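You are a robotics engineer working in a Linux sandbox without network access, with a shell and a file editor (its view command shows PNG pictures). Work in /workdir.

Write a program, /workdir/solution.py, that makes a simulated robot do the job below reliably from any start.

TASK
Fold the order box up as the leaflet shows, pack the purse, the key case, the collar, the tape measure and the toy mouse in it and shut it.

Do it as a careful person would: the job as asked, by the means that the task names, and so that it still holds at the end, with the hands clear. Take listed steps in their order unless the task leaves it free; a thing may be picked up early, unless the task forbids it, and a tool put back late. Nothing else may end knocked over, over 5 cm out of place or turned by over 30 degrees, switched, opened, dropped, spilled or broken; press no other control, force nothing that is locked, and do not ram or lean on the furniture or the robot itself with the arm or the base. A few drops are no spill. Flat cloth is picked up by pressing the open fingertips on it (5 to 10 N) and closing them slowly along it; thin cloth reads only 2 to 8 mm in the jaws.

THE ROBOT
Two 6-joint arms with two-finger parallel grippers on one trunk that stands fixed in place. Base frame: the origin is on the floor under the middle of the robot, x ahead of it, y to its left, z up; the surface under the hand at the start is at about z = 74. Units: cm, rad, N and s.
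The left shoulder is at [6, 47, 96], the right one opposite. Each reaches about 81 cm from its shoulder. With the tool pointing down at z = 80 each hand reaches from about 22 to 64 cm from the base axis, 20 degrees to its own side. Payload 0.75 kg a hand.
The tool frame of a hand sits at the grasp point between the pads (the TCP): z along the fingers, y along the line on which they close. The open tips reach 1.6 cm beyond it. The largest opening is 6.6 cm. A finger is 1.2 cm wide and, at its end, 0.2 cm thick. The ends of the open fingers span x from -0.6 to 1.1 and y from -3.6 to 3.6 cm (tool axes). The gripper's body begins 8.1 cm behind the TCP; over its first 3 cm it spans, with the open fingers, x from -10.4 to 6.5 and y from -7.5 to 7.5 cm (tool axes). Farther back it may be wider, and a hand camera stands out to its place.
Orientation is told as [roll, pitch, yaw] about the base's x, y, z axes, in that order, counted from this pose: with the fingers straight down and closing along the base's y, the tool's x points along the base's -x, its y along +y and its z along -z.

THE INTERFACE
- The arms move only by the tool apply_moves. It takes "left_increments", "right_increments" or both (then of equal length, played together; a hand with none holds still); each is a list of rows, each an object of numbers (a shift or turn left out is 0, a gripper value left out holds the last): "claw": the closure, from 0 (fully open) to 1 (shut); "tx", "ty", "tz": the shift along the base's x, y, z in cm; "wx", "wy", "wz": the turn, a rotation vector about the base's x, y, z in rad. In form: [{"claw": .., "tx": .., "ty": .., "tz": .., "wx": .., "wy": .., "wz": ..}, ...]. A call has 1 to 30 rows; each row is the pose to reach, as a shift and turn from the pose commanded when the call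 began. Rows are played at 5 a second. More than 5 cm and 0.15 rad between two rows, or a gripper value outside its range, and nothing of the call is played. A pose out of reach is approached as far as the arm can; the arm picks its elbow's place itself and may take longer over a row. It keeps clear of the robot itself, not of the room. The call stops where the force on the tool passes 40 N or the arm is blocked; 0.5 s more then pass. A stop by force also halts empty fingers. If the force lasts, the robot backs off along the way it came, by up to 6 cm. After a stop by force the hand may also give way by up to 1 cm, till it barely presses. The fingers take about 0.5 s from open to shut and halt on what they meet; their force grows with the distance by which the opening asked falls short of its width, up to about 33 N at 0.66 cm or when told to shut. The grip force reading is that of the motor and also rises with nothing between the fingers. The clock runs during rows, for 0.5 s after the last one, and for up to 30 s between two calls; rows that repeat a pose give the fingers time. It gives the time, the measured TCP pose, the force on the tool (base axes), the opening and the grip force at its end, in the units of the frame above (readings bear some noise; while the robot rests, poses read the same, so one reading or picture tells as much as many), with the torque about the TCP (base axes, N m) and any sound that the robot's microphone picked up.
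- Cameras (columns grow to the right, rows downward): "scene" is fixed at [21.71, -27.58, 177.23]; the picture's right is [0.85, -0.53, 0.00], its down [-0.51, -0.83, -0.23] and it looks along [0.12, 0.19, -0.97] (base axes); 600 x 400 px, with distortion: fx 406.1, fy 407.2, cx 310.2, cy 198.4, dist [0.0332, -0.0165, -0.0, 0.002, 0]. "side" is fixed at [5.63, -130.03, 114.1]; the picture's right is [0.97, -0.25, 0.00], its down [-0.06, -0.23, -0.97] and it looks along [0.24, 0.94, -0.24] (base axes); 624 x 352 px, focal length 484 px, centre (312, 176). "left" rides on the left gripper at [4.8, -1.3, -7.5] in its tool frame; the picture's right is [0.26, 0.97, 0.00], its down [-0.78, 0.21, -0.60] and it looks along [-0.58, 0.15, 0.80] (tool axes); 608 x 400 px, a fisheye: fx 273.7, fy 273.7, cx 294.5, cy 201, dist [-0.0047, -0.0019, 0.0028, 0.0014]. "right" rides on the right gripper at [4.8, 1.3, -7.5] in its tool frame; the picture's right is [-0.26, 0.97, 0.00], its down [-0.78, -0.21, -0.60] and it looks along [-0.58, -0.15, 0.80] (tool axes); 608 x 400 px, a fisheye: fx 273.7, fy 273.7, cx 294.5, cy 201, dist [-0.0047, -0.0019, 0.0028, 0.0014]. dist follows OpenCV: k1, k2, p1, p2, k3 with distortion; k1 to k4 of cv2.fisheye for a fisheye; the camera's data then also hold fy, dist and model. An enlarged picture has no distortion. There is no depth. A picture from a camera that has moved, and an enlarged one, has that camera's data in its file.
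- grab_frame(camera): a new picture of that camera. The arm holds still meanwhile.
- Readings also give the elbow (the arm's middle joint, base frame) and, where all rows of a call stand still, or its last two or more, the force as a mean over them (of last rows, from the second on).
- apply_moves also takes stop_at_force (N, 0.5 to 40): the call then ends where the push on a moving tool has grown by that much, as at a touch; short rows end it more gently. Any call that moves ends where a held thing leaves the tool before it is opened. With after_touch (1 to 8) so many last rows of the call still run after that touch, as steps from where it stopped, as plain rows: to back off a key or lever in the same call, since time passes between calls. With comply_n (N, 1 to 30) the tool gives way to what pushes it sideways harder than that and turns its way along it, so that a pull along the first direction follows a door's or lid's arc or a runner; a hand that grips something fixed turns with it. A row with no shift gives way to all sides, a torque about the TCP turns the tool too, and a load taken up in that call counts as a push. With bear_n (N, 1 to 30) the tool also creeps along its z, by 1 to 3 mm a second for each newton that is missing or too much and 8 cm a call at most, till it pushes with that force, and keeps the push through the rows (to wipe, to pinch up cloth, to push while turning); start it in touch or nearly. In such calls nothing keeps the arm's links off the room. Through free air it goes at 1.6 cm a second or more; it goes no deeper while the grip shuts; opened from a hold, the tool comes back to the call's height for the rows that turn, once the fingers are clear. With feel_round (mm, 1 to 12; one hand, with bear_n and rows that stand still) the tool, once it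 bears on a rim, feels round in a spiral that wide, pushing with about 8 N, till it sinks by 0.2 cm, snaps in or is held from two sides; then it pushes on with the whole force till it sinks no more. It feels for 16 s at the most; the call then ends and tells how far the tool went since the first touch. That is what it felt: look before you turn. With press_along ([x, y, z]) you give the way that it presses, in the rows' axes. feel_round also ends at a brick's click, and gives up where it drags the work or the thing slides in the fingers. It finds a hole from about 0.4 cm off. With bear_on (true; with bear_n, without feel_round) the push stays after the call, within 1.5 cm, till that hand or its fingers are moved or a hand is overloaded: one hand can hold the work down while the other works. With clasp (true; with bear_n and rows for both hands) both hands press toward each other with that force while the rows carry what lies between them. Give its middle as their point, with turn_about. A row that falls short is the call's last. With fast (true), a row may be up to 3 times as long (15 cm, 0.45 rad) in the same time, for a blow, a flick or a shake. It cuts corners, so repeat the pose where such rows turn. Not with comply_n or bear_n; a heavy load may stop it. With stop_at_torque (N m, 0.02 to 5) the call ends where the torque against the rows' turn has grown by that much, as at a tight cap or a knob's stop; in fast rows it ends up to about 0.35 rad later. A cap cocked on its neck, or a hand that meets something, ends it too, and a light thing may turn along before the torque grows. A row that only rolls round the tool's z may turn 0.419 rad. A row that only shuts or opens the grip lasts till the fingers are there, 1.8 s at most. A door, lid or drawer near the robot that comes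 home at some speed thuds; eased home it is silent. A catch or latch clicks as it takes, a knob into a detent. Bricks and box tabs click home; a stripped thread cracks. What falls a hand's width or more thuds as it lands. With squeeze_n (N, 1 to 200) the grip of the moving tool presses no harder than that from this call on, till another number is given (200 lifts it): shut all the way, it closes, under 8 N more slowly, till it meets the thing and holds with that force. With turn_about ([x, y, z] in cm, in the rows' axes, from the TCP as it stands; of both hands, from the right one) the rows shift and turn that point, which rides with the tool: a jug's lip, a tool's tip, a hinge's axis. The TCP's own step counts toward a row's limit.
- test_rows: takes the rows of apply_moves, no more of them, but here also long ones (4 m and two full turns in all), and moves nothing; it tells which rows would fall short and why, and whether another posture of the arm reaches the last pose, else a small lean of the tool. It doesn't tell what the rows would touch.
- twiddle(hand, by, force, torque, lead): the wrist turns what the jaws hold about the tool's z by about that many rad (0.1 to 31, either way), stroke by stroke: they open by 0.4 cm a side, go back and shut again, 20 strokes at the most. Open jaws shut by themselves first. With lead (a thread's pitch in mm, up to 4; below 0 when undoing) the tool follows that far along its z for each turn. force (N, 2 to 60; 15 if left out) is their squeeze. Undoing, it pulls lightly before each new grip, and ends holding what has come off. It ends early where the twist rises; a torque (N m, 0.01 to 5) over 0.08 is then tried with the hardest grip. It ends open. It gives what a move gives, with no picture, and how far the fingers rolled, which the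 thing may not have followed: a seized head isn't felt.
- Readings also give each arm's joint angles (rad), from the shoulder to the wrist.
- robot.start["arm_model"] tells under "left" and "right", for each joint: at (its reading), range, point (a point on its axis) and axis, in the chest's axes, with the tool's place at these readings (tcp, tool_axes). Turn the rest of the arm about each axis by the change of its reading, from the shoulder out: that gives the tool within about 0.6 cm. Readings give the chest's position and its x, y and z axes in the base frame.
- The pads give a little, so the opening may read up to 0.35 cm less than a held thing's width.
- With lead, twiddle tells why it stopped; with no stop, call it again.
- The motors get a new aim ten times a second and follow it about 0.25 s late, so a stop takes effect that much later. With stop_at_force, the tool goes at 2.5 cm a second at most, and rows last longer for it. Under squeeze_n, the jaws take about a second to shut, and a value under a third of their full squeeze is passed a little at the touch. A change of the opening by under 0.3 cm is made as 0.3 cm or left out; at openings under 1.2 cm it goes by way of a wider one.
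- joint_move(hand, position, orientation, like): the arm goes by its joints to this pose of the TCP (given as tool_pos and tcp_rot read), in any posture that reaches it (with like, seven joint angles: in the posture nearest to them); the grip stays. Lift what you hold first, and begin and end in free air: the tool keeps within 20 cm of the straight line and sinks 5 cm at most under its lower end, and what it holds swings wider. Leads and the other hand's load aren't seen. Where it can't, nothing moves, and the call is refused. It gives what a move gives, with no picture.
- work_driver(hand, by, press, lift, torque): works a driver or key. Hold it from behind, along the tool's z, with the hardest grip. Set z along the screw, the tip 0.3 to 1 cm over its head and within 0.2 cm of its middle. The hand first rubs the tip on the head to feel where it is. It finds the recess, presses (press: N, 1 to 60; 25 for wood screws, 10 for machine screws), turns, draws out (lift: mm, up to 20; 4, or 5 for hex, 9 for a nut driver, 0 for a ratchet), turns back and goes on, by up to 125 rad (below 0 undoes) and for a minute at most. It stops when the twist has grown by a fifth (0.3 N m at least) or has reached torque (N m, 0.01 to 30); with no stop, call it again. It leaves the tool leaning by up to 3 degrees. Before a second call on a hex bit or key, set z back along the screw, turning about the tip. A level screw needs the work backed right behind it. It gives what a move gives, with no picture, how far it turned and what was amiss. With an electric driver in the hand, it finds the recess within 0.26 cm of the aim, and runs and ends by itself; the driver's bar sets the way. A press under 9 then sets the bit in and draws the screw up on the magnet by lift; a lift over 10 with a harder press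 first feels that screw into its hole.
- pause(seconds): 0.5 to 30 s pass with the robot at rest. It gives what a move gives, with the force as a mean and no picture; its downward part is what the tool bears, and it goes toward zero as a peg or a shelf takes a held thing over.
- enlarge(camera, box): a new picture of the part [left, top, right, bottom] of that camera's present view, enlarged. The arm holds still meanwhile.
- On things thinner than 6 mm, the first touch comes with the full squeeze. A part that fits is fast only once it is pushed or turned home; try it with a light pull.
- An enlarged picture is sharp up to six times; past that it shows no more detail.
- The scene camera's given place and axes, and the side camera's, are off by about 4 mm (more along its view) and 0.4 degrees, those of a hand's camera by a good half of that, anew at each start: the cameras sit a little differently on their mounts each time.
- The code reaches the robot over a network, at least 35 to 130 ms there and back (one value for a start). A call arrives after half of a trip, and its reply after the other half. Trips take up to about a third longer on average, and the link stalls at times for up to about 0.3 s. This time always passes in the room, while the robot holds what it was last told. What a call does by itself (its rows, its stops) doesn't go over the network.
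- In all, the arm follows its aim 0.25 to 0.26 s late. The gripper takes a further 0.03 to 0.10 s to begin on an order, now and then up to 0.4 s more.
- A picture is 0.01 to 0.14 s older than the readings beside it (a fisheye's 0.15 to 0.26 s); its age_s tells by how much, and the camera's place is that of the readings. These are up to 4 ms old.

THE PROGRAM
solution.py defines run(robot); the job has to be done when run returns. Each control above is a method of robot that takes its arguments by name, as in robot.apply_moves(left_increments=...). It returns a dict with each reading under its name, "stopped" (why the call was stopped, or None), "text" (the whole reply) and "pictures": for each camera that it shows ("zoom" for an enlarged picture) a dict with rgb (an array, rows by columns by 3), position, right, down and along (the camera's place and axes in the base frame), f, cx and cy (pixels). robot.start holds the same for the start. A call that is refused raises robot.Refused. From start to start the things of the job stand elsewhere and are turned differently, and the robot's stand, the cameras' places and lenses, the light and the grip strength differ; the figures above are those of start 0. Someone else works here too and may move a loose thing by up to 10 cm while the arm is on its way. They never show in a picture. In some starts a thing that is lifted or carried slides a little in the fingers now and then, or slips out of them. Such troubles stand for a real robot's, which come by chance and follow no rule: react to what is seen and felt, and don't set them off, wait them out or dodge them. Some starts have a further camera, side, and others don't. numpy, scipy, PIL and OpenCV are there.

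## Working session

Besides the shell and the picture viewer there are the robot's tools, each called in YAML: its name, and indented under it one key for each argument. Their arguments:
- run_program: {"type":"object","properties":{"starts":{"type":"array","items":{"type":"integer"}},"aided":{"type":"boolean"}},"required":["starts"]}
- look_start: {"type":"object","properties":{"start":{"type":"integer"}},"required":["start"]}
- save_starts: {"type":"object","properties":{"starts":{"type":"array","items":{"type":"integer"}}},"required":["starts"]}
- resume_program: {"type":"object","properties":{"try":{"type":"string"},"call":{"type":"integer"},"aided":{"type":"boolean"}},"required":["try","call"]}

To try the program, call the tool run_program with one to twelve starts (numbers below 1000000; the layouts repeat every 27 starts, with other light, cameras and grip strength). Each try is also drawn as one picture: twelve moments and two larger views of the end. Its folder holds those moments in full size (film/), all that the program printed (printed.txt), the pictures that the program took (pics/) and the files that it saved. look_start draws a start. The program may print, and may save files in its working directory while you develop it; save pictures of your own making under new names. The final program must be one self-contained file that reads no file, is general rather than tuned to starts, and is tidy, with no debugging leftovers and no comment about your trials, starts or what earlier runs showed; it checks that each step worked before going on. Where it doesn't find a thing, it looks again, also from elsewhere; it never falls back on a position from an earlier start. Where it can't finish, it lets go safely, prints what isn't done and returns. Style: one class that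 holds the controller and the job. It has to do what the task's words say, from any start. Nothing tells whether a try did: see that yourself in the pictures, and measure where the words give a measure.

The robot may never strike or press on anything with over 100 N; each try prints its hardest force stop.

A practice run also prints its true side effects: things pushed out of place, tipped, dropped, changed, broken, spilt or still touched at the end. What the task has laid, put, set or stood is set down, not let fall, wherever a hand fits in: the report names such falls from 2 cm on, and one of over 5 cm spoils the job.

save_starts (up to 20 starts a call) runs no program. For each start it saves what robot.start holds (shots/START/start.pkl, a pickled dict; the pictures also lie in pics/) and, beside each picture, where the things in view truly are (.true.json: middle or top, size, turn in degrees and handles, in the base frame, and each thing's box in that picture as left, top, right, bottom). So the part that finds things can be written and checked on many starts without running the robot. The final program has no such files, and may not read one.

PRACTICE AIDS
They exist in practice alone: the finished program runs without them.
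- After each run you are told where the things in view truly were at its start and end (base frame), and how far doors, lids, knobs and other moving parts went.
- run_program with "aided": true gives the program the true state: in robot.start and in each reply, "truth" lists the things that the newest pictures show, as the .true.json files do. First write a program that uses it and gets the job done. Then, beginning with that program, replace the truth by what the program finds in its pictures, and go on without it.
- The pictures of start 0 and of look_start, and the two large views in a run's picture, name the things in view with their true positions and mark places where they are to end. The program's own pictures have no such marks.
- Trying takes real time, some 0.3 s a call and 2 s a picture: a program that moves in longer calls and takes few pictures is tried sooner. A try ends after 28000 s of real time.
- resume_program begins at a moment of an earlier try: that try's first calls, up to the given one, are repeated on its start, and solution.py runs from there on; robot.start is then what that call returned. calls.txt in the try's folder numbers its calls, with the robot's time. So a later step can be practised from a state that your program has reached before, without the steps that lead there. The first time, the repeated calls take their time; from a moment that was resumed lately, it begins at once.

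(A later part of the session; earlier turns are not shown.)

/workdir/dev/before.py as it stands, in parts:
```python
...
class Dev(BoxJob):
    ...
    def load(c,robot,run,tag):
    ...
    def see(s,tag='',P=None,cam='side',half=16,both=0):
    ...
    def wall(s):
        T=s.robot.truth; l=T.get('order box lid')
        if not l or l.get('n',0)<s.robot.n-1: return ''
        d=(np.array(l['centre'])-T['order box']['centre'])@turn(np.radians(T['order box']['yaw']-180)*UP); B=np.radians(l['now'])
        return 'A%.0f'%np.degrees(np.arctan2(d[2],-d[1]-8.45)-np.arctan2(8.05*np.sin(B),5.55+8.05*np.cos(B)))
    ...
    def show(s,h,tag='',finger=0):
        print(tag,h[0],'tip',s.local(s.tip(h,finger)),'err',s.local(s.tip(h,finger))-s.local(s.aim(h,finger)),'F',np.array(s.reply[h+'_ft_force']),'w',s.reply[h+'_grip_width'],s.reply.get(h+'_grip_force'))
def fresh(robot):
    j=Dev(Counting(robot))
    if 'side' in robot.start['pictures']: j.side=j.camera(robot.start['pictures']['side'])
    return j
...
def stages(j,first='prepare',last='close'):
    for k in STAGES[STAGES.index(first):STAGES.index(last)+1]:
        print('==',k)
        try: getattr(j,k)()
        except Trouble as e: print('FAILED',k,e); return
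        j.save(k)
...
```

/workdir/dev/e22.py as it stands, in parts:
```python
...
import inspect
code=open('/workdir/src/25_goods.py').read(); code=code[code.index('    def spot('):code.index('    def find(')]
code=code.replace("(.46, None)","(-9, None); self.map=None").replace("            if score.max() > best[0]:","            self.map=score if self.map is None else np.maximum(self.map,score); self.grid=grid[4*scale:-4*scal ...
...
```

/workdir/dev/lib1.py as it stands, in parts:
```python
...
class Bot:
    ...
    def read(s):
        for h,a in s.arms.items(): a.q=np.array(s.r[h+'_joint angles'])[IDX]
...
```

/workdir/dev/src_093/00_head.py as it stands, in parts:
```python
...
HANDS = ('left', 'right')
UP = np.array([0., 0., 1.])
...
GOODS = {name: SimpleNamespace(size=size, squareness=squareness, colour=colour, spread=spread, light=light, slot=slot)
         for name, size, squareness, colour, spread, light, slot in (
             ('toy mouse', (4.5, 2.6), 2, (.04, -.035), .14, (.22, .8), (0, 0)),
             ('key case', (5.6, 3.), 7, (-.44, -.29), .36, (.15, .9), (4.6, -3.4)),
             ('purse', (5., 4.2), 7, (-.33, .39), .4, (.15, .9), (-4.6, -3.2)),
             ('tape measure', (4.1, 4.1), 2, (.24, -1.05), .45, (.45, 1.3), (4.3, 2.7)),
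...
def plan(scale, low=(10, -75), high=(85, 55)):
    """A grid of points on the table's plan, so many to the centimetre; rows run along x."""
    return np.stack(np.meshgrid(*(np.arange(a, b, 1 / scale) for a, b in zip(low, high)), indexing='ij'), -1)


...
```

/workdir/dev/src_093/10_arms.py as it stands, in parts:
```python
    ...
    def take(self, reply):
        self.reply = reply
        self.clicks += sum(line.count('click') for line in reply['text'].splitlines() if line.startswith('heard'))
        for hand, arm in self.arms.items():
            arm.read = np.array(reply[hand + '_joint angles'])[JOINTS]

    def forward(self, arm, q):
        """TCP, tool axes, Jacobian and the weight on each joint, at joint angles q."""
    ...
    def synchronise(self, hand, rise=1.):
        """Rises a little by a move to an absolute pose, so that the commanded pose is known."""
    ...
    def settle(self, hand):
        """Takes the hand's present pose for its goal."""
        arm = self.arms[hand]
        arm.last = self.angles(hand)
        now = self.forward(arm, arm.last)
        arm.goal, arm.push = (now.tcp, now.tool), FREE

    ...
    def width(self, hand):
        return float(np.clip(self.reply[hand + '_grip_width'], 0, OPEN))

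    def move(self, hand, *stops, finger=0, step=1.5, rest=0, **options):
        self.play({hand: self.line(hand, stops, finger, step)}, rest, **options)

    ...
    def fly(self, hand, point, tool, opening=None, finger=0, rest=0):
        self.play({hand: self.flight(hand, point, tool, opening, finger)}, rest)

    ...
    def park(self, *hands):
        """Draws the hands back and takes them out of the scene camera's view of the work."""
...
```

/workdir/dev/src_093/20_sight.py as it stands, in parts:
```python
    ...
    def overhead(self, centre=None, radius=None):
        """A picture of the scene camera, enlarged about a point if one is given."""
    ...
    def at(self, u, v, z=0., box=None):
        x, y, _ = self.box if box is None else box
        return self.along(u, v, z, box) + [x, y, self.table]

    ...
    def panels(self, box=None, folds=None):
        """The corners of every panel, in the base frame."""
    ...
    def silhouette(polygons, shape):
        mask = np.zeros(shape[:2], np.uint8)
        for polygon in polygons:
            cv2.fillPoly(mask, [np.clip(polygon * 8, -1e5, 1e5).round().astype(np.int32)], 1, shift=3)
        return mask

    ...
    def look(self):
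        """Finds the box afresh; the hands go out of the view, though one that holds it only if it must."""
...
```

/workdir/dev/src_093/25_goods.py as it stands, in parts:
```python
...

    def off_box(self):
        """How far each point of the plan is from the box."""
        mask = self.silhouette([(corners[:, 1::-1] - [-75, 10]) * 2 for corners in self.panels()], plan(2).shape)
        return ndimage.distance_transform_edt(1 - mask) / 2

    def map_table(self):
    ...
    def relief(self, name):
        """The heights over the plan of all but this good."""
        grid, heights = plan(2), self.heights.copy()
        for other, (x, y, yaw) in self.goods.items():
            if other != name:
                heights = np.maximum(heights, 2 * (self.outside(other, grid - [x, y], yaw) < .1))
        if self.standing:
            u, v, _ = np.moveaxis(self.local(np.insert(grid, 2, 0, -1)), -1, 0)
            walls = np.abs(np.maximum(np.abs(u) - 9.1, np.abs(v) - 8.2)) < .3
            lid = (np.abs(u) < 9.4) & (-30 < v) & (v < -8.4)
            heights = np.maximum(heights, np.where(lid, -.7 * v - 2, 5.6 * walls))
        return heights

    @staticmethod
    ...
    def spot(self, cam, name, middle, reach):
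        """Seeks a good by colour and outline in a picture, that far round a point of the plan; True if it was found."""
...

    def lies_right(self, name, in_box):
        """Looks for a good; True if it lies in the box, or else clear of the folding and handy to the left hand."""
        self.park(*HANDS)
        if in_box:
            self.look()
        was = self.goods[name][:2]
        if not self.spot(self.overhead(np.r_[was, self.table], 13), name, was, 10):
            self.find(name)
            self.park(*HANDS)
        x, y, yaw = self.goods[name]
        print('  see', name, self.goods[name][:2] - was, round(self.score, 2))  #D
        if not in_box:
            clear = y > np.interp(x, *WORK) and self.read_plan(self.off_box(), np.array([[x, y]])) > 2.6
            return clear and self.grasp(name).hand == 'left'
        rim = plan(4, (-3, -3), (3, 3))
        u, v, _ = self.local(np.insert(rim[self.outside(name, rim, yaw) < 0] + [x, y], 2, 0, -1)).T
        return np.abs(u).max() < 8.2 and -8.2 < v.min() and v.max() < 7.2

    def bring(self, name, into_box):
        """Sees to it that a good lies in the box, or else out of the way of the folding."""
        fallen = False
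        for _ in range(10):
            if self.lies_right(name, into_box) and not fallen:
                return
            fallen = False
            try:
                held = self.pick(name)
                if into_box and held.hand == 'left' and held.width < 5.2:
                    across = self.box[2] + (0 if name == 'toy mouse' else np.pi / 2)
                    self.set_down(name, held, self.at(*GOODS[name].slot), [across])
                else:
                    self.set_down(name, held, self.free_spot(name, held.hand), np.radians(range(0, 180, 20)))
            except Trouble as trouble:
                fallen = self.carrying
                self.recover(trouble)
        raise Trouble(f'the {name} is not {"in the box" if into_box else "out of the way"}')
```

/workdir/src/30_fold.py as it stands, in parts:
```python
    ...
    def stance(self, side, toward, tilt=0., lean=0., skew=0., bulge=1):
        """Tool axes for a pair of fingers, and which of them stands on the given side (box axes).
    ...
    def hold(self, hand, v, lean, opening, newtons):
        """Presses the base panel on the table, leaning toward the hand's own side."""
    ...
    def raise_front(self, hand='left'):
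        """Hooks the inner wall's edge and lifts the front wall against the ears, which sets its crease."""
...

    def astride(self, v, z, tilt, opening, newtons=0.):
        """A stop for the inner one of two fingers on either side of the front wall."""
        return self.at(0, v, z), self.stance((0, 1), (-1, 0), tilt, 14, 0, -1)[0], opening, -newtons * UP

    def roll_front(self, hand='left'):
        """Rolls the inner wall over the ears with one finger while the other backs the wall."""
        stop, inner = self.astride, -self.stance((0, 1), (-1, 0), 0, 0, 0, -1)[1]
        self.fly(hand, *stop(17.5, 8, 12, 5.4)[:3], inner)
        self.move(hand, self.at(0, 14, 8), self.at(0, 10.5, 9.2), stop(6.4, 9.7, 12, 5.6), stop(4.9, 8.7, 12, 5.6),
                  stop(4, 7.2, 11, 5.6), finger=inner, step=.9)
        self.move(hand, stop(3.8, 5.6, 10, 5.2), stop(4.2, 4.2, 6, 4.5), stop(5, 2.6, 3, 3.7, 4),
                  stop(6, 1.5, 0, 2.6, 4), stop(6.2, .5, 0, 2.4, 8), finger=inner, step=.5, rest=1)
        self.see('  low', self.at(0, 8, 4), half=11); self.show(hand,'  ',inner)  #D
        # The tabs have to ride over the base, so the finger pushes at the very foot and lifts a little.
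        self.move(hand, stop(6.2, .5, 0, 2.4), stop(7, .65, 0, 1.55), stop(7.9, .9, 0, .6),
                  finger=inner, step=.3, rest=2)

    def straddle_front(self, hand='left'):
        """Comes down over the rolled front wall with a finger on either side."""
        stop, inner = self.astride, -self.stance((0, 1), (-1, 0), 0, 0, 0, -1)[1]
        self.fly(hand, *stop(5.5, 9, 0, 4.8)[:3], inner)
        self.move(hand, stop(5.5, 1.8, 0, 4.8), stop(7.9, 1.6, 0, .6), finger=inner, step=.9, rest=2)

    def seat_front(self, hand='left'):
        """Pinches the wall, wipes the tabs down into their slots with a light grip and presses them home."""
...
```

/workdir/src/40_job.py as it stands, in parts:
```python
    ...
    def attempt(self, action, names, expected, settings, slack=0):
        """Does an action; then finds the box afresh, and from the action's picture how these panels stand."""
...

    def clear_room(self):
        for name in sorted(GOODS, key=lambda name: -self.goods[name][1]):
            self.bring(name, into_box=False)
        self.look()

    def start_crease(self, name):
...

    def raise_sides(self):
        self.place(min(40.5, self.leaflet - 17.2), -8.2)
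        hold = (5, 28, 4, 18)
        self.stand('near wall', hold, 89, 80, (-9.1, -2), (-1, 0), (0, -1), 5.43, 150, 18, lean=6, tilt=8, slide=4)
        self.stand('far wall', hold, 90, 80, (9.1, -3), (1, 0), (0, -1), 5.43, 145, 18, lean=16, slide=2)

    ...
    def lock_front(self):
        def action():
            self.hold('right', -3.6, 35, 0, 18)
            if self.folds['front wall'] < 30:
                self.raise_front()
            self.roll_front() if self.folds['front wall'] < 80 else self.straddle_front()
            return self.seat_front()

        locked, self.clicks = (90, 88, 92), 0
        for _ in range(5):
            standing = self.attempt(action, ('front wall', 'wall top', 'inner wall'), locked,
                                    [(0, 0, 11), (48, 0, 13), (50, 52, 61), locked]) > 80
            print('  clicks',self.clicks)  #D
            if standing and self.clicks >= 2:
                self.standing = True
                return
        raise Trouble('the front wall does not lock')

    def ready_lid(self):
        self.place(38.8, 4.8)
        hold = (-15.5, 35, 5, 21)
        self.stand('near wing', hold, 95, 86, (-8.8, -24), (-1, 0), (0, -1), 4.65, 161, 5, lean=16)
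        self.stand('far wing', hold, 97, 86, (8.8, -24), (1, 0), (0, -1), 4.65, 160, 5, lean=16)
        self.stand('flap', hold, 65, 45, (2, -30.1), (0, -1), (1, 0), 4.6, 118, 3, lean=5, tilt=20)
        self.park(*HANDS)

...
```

View /workdir/dev/v.png

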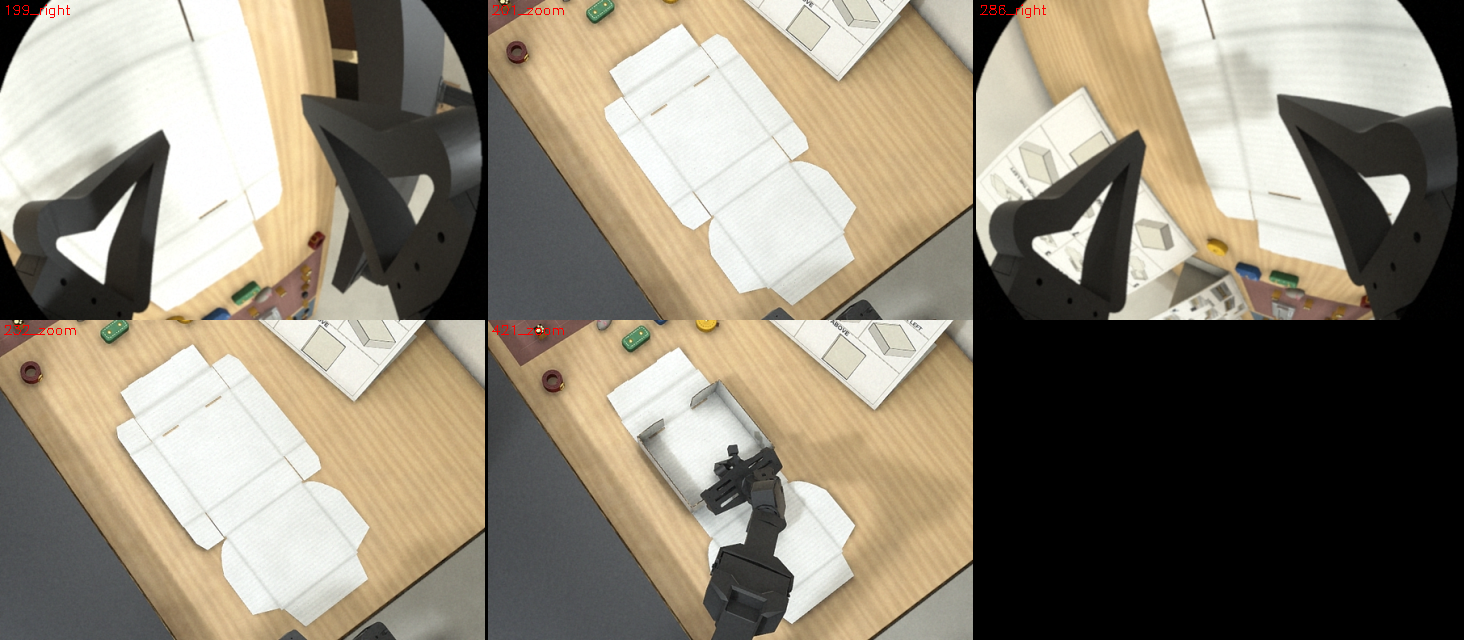

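```bash
cd /workdir; cat dev/x8.py; grep -n -E "apply_moves|grab|enlarge|pause" runs/100_start117/calls.txt | sed -n 370,400p | tr '\n' ';'; python3 - <<'E'
s=open('src/30_fold.py').read()
a=s.index('    def astride('); b=s.index('        # The tabs have to ride over the base')
s=s[:a]+'''    def astride(self, v, z, tilt, opening, newtons=0.):
        """A stop for the inner one of two fingers on either side of the front wall."""
        tool, _ = self.stance((0, 1), (-1, 0), tilt, np.interp(tilt, (12, 45), (14, 0)), 0, -1)
        return self.at(0, v, z), tool, opening, -newtons * UP

    def roll_front(self, hand='left'):
        """Rolls the inner wall over the ears with one finger while the other backs the wall."""
        stop, inner = self.astride, -self.stance((0, 1), (-1, 0), 0, 0, 0, -1)[1]
        self.fly(hand, *stop(17.5, 8, 45, 4)[:3], inner)
        # Of the two creases at the top, the outer one has to give first, so the push begins close to them.
        self.move(hand, self.at(0, 13, 7.5), self.at(0, 8.5, 7.1), finger=inner, step=.9)
        self.see('  up', self.at(0, 8, 4), half=11); self.show(hand,'  ',inner)  #D
        self.move(hand, self.at(0, 7.3, 6.7), finger=inner, step=.4)
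        self.see('  a', self.at(0, 8, 4), half=11); self.show(hand,'  ',inner)  #D
        self.move(hand, stop(6.7, 5.9, 42, 3.2, 3), finger=inner, step=.4)
        self.see('  b', self.at(0, 8, 4), half=11); self.show(hand,'  ',inner)  #D
        self.move(hand, stop(6.6, 5.1, 25, 2.5, 6), finger=inner, step=.4)
        self.see('  c', self.at(0, 8, 4), half=11); self.show(hand,'  ',inner)  #D
        self.move(hand, stop(4.4, 4.2, 8, 4.3, 2), finger=inner, step=.5)
        self.see('  d', self.at(0, 8, 4), half=11); self.show(hand,'  ',inner)  #D
        self.move(hand, stop(5, 2.6, 3, 3.7, 4),
                  stop(6, 1.5, 0, 2.6, 4), stop(6.2, .5, 0, 2.4, 8), finger=inner, step=.5, rest=1)
        self.see('  low', self.at(0, 8, 4), half=11); self.show(hand,'  ',inner)  #D
'''+s[b:]
open('src/30_fold.py','w').write(s)
E
cat > dev/x9.py <<'E'

def run(robot):
    ref=sorted(__import__('glob').glob('/workdir/runs/*/st_turn_ears.pkl'))
    me=np.array(robot.start['chest position'])
    j=Dev.load(robot,open('/workdir/dev/ref.txt').read().strip(),'turn_ears'); j.take(robot.start); j.verbose=1; j.only=('front wall','top','inner')
    for h,a in j.arms.items():
        p=j.forward(a,a.read); a.command,a.origin,a.lost,a.opening=a.read.copy(),(p.tcp,p.tool),True,j.width(h); j.settle(h)
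    j.synchronise('right',3); j.park('left','right')
    j.look(); j.see('begin',j.at(0,8,4),half=11)
    j.hold('right', -3.6, 35, 0, 18); j.raise_front(); j.roll_front(); j.seat_front(); j.see('end',j.at(0,8,4),half=11); print('clicks',j.clicks)
E
echo 094_start89 > dev/ref.txt; dev/mk.sh x9
```

```text
import contextlib
def run(robot):
    with open('log.txt','w',buffering=1) as f, contextlib.redirect_stdout(f):
        j=fresh(robot); j.cheat=0
        stages(j,last='turn_ears')
        j.verbose=1; j.only=('front','top','inner')
        stages(j,'lock_front','lock_front')
372:372 845.0 s apply_moves;373:373 850.9 s apply_moves;374:374 853.5 s pause;375:375 855.8 s apply_moves;376:376 858.1 s apply_moves;377:377 862.8 s apply_moves;378:378 867.1 s apply_moves;379:379 870.1 s apply_moves;380:380 871.2 s apply_moves;381:381 872.5 s apply_moves;382:382 875.2 s apply_moves;383:383 876.1 s apply_moves;384:384 878.8 s apply_moves;386:386 883.3 s apply_moves;387:387 884.3 s apply_moves;388:388 886.2 s apply_moves;389:389 889.3 s apply_moves;390:390 889.4 s grab_frame;391:391 894.1 s apply_moves;392:392 894.2 s enlarge;393:393 898.4 s apply_moves;394:394 902.8 s apply_moves;395:395 906.6 s apply_moves;396:396 908.3 s apply_moves;397:397 909.1 s apply_moves;398:398 911.0 s apply_moves;401:401 917.6 s apply_moves;402:402 917.8 s enlarge;403:403 917.9 s enlarge;404:404 918.5 s grab_frame;405:405 918.7 s enlarge;
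```

resume_program:
  try: "093_start89"
  call: 432
  aided: true

```text
start 89: the program ran to its end; ended at 1028 s after 46 calls; force stops 0; side effects: order box is still touched; picture: runs/101_start89/film.png
truly, at the start (base frame, cm): order box middle [35.6, -26.8, 74.1], turned -149.0 degrees; purse middle [24.8, 12.1, 74.9], turned 122.0 degrees; order box inside top [35.6, -26.9, 74.2], turned -149.0 degrees; key case middle [36.4, 0.9, 74.9], turned 31.0 degrees; collar middle [25.7, 2.5, 74.8], turned -122.0 degrees; tape measure middle [50.7, 11.5, 74.8], turned 25.0 degrees; toy mouse middle [38.0, 12.0, 74.9], turned 65.0 degrees; order box left side middle [45.7, -20.8, 74.1], turned to -0.0 degrees (shut 90.0, open 0.0); order box left front ear middle [40.0, -11.2, 74.1], turned to -0.0 degrees (shut 90.0, open 0.0); order box front wall middle [29.9, -17.2, 74.1], turned to -0.0 degrees (shut 90.0, open 0.0); order box left back ear middle [51.4, -30.3, 74.1], turned to 0.0 degrees (shut 90.0, open 0.0); order box back wall middle [41.3, -36.4, 74.1], turned to -0.0 degrees (shut 90.0, open 0.0); order box wall top middle [28.4, -14.7, 74.1], turned to -0.0 degrees (shut 90.0, open 0.0); order box inner wall middle [26.9, -12.2, 74.1], turned to -0.0 degrees (shut 90.0, open 0.0); order box right side middle [25.4, -32.9, 74.1], turned to -0.0 degrees (shut 90.0, open 0.0); brass e type middle [36.8, 20.0, 75.1], turned -90.0 degrees
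truly, at the end (base frame, cm): order box middle [39.0, -8.1, 74.1], turned 177.0 degrees; purse middle [49.0, 26.2, 74.9], turned 110.0 degrees; order box inside top [39.0, -8.2, 74.2], turned 177.0 degrees; key case middle [35.5, 41.7, 74.9], turned 29.0 degrees; collar middle [35.4, 34.6, 74.8], turned -131.0 degrees; tape measure middle [36.3, 27.7, 74.8], turned 15.0 degrees; toy mouse middle [41.8, 25.5, 74.9], turned 52.0 degrees; order box back wall middle [38.4, -19.2, 74.1], turned to 0.1 degrees (shut 90.0, open 0.0); order box right back ear middle [32.3, -16.1, 76.8], turned to 87.9 degrees (shut 90.0, open 0.0); order box left back ear middle [44.8, -16.7, 76.8], turned to 87.9 degrees (shut 90.0, open 0.0); order box wall top middle [39.4, 0.2, 79.5], turned to 87.9 degrees (shut 90.0, open 0.0); order box right side middle [29.9, -7.6, 76.8], turned to 89.8 degrees (shut 90.0, open 0.0); order box left side middle [48.1, -8.6, 76.8], turned to 90.0 degrees (shut 90.0, open 0.0); order box inner wall middle [39.4, -0.1, 76.9], turned to 91.3 degrees (shut 90.0, open 0.0); order box front wall middle [39.4, 0.4, 76.8], turned to 89.5 degrees (shut 90.0, open 0.0); order box left front ear middle [45.6, -0.2, 76.8], turned to 89.6 degrees (shut 90.0, open 0.0)
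truly, parts that move: order box left side turns from 90 (shut) to 0 (open) degrees: -0 at the start, -0 to 90 on the way, 90 at the end; order box left front ear turns from 90 (shut) to 0 (open) degrees: -0 at the start, -0 to 98.6 on the way, 89.6 at the end; order box front wall turns from 90 (shut) to 0 (open) degrees: -0 at the start, -0 to 90.8 on the way, 89.5 at the end; order box left back ear turns from 90 (shut) to 0 (open) degrees: 0 at the start, 0 to 88 on the way, 87.9 at the end; order box back wall turns from 90 (shut) to 0 (open) degrees: -0 at the start, -0 to 0.8 on the way, 0.1 at the end; order box wall top turns from 90 (shut) to 0 (open) degrees: -0 at the start, -0 to 100.7 on the way, 87.9 at the end; order box inner wall turns from 90 (shut) to 0 (open) degrees: -0 at the start, -0 to 106.1 on the way, 91.3 at the end; order box right side turns from 90 (shut) to 0 (open) degrees: -0 at the start, -0 to 90 on the way, 89.8 at the end
look 407 t965 [39.77 -7.99 -2.5 ] err [ 0.92 -0.2 ] -0.5 q249/285 F12/12 FW87?/89 FWg16?/10
begin [39.0, -7.9, 74.1] -2 0 IW12? A0
  up [39.0, -7.9, 74.1] -2 0 WT8 FW84 IW38 
  free [39.0, -7.9, 74.1] -2 0 FW44 IW24 
  up [39.0, -7.9, 74.1] -2 0 WT3 FW86 IW27 
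   l tip [0.14 8.58 7.24] err [0.14 0.08 0.14] F [-6.7  8.8  4.8] w 3.99 0.0
  a [39.0, -7.9, 74.1] -2 0 WT13 FW91 IW41 
   l tip [0.16 7.49 6.83] err [0.16 0.19 0.13] F [-8.8 12.9  6.6] w 3.95 0.1
  b [39.0, -7.9, 74.1] -2 0 WT45 FW91 IW48 
   l tip [0.21 6.9  6.  ] err [0.21 0.2  0.1 ] F [-6.9 10.5  7.7] w 3.25 0.8
  c [39.0, -7.9, 74.1] -2 0 WT78 FW88 IW47 
   l tip [0.03 6.7  4.93] err [ 0.03  0.1  -0.17] F [-6.4  8.9  4.8] w 2.55 1.1
  d [39.0, -7.9, 74.1] -2 0 WT76 FW90 IW41 
   l tip [-0.04  4.45  3.97] err [-0.04  0.05 -0.23] F [-8.1 13.8  3.8] w 4.27 0.6
  low [39.0, -7.9, 74.1] -2 0 WT101 FW90 IW61 
   l tip [-0.25  6.3   0.39] err [-0.25  0.1  -0.11] F [-6.1 10.3 13.6] w 2.34 0.1
NOTE 433 ['stopped in row 12 (left hand): the held thing left the tool; the commanded pose is now the measured one']
  pinched [39.1, -8.0, 74.2] -3 1 WT74 FW90 IW106 
 l tip [-0.09  8.2   0.85] err [-0.09 -0.   -0.05] F [  8.1 -14.7  -5. ] w 0.53 21.8
  wiped [39.0, -8.0, 74.1] -3 0 WT81 FW90 IW100 
 l tip [-0.14  8.27  0.57] err [-0.08  0.08  0.06] F [-6.   9.2  9.3] w 0.59 6.2
NOTE 445 ['heard: click, click']
  seated [39.0, -8.1, 74.1] -3 0 WT88 FW90 IW91 
end [39.0, -8.1, 74.1] -3 0 WT88 FW90 IW91 
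clicks 2
```

```bash
cd /workdir; python3 - <<'E'
s=open('src/25_goods.py').read()
s=s.replace('''    def off_box(self):
        """How far each point of the plan is from the box."""
        mask = self.silhouette([(corners[:, 1::-1] - [-75, 10]) * 2 for corners in self.panels()], plan(2).shape)
        return ndimage.distance_transform_edt(1 - mask) / 2
''','''    def footprint(self, panels):
        return self.silhouette([(corners[:, 1::-1] - [-75, 10]) * 2 for corners in panels], plan(2).shape)

    def off_box(self):
        """How far each point of the plan is from the box."""
        return ndimage.distance_transform_edt(1 - self.footprint(self.panels())) / 2
''')
s=s.replace('''            heights = np.maximum(heights, np.where(lid, -.7 * v - 2, 5.6 * walls))
        return heights
''','''            return np.maximum(heights, np.where(lid, -.7 * v - 2, 5.6 * walls))
        for corners in self.panels():
            heights = np.maximum(heights, (corners[:, 2].max() - self.table) * self.footprint([corners]))
        return heights
''')
s=s.replace('''    def lies_right(self, name, in_box):
        """Looks for a good; True if it lies in the box, or else clear of the folding and handy to the left hand."""
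        self.park(*HANDS)
        if in_box:
            self.look()
        was = self.goods[name][:2]
        if not self.spot(self.overhead(np.r_[was, self.table], 13), name, was, 10):
''','''    def still_near(self, name, reach):
        """Looks for a good from above, that far round where it was last; True if it is there."""
        self.park(*HANDS)
        was = self.goods[name][:2]
        return self.spot(self.overhead(np.r_[was, self.table], 13), name, was, reach)

    def lies_right(self, name, in_box):
        """Looks for a good; True if it lies in the box, or else clear of the folding and handy to the left hand."""
        if in_box:
            self.park(*HANDS)
            self.look()
        was = self.goods[name][:2]  #D
        if not self.still_near(name, 10):
''')
s=s.replace('''        """Sees to it that a good lies in the box, or else out of the way of the folding."""
        fallen = False
        for _ in range(10):
            if self.lies_right(name, into_box) and not fallen:
                return
''','''        """Sees to it that a good lies in the box, or else out of the way; gives the number of tries that this took."""
        fallen = False
        for tries in range(10):
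            if self.lies_right(name, into_box) and not fallen:
                return tries
''')
open('src/25_goods.py','w').write(s)
s=open('src/40_job.py').read()
s=s.replace('''    def clear_room(self):
        for name in sorted(GOODS, key=lambda name: -self.goods[name][1]):
            self.bring(name, into_box=False)
        self.look()
''','''    def clear_room(self, names=GOODS):
        """Puts these goods out of the way of the folding, and any that no longer lie where they were left."""
        for _ in range(4):
            names = [name for name in GOODS if name in names or not self.still_near(name, 1.5)]
            names.sort(key=lambda name: -self.goods[name][1])
            print('  room', names)  #D
            if not sum(self.bring(name, into_box=False) for name in names):
                break
            names = ()
        self.look()
''')
s=s.replace('''    def raise_sides(self):
''','''    def raise_sides(self):
        self.clear_room(names=())
''')
s=s.replace('''        for _ in range(5):
            standing = self.attempt(''','''        for _ in range(5):
            self.clear_room(names=())
            standing = self.attempt(''')
s=s.replace('''    def ready_lid(self):
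''','''    def ready_lid(self):
        self.clear_room(names=())
''')
open('src/40_job.py','w').write(s)
E
cat > dev/x8.py <<'E'
import contextlib
def run(robot):
    with open('log.txt','w',buffering=1) as f, contextlib.redirect_stdout(f):
        j=fresh(robot); j.cheat=0
        stages(j,last='turn_ears')
        j.verbose=1; j.only=('front wall','top','inner')
        stages(j,'lock_front','lock_front')
E
dev/mk.sh x8
```

```text
(no output)
```

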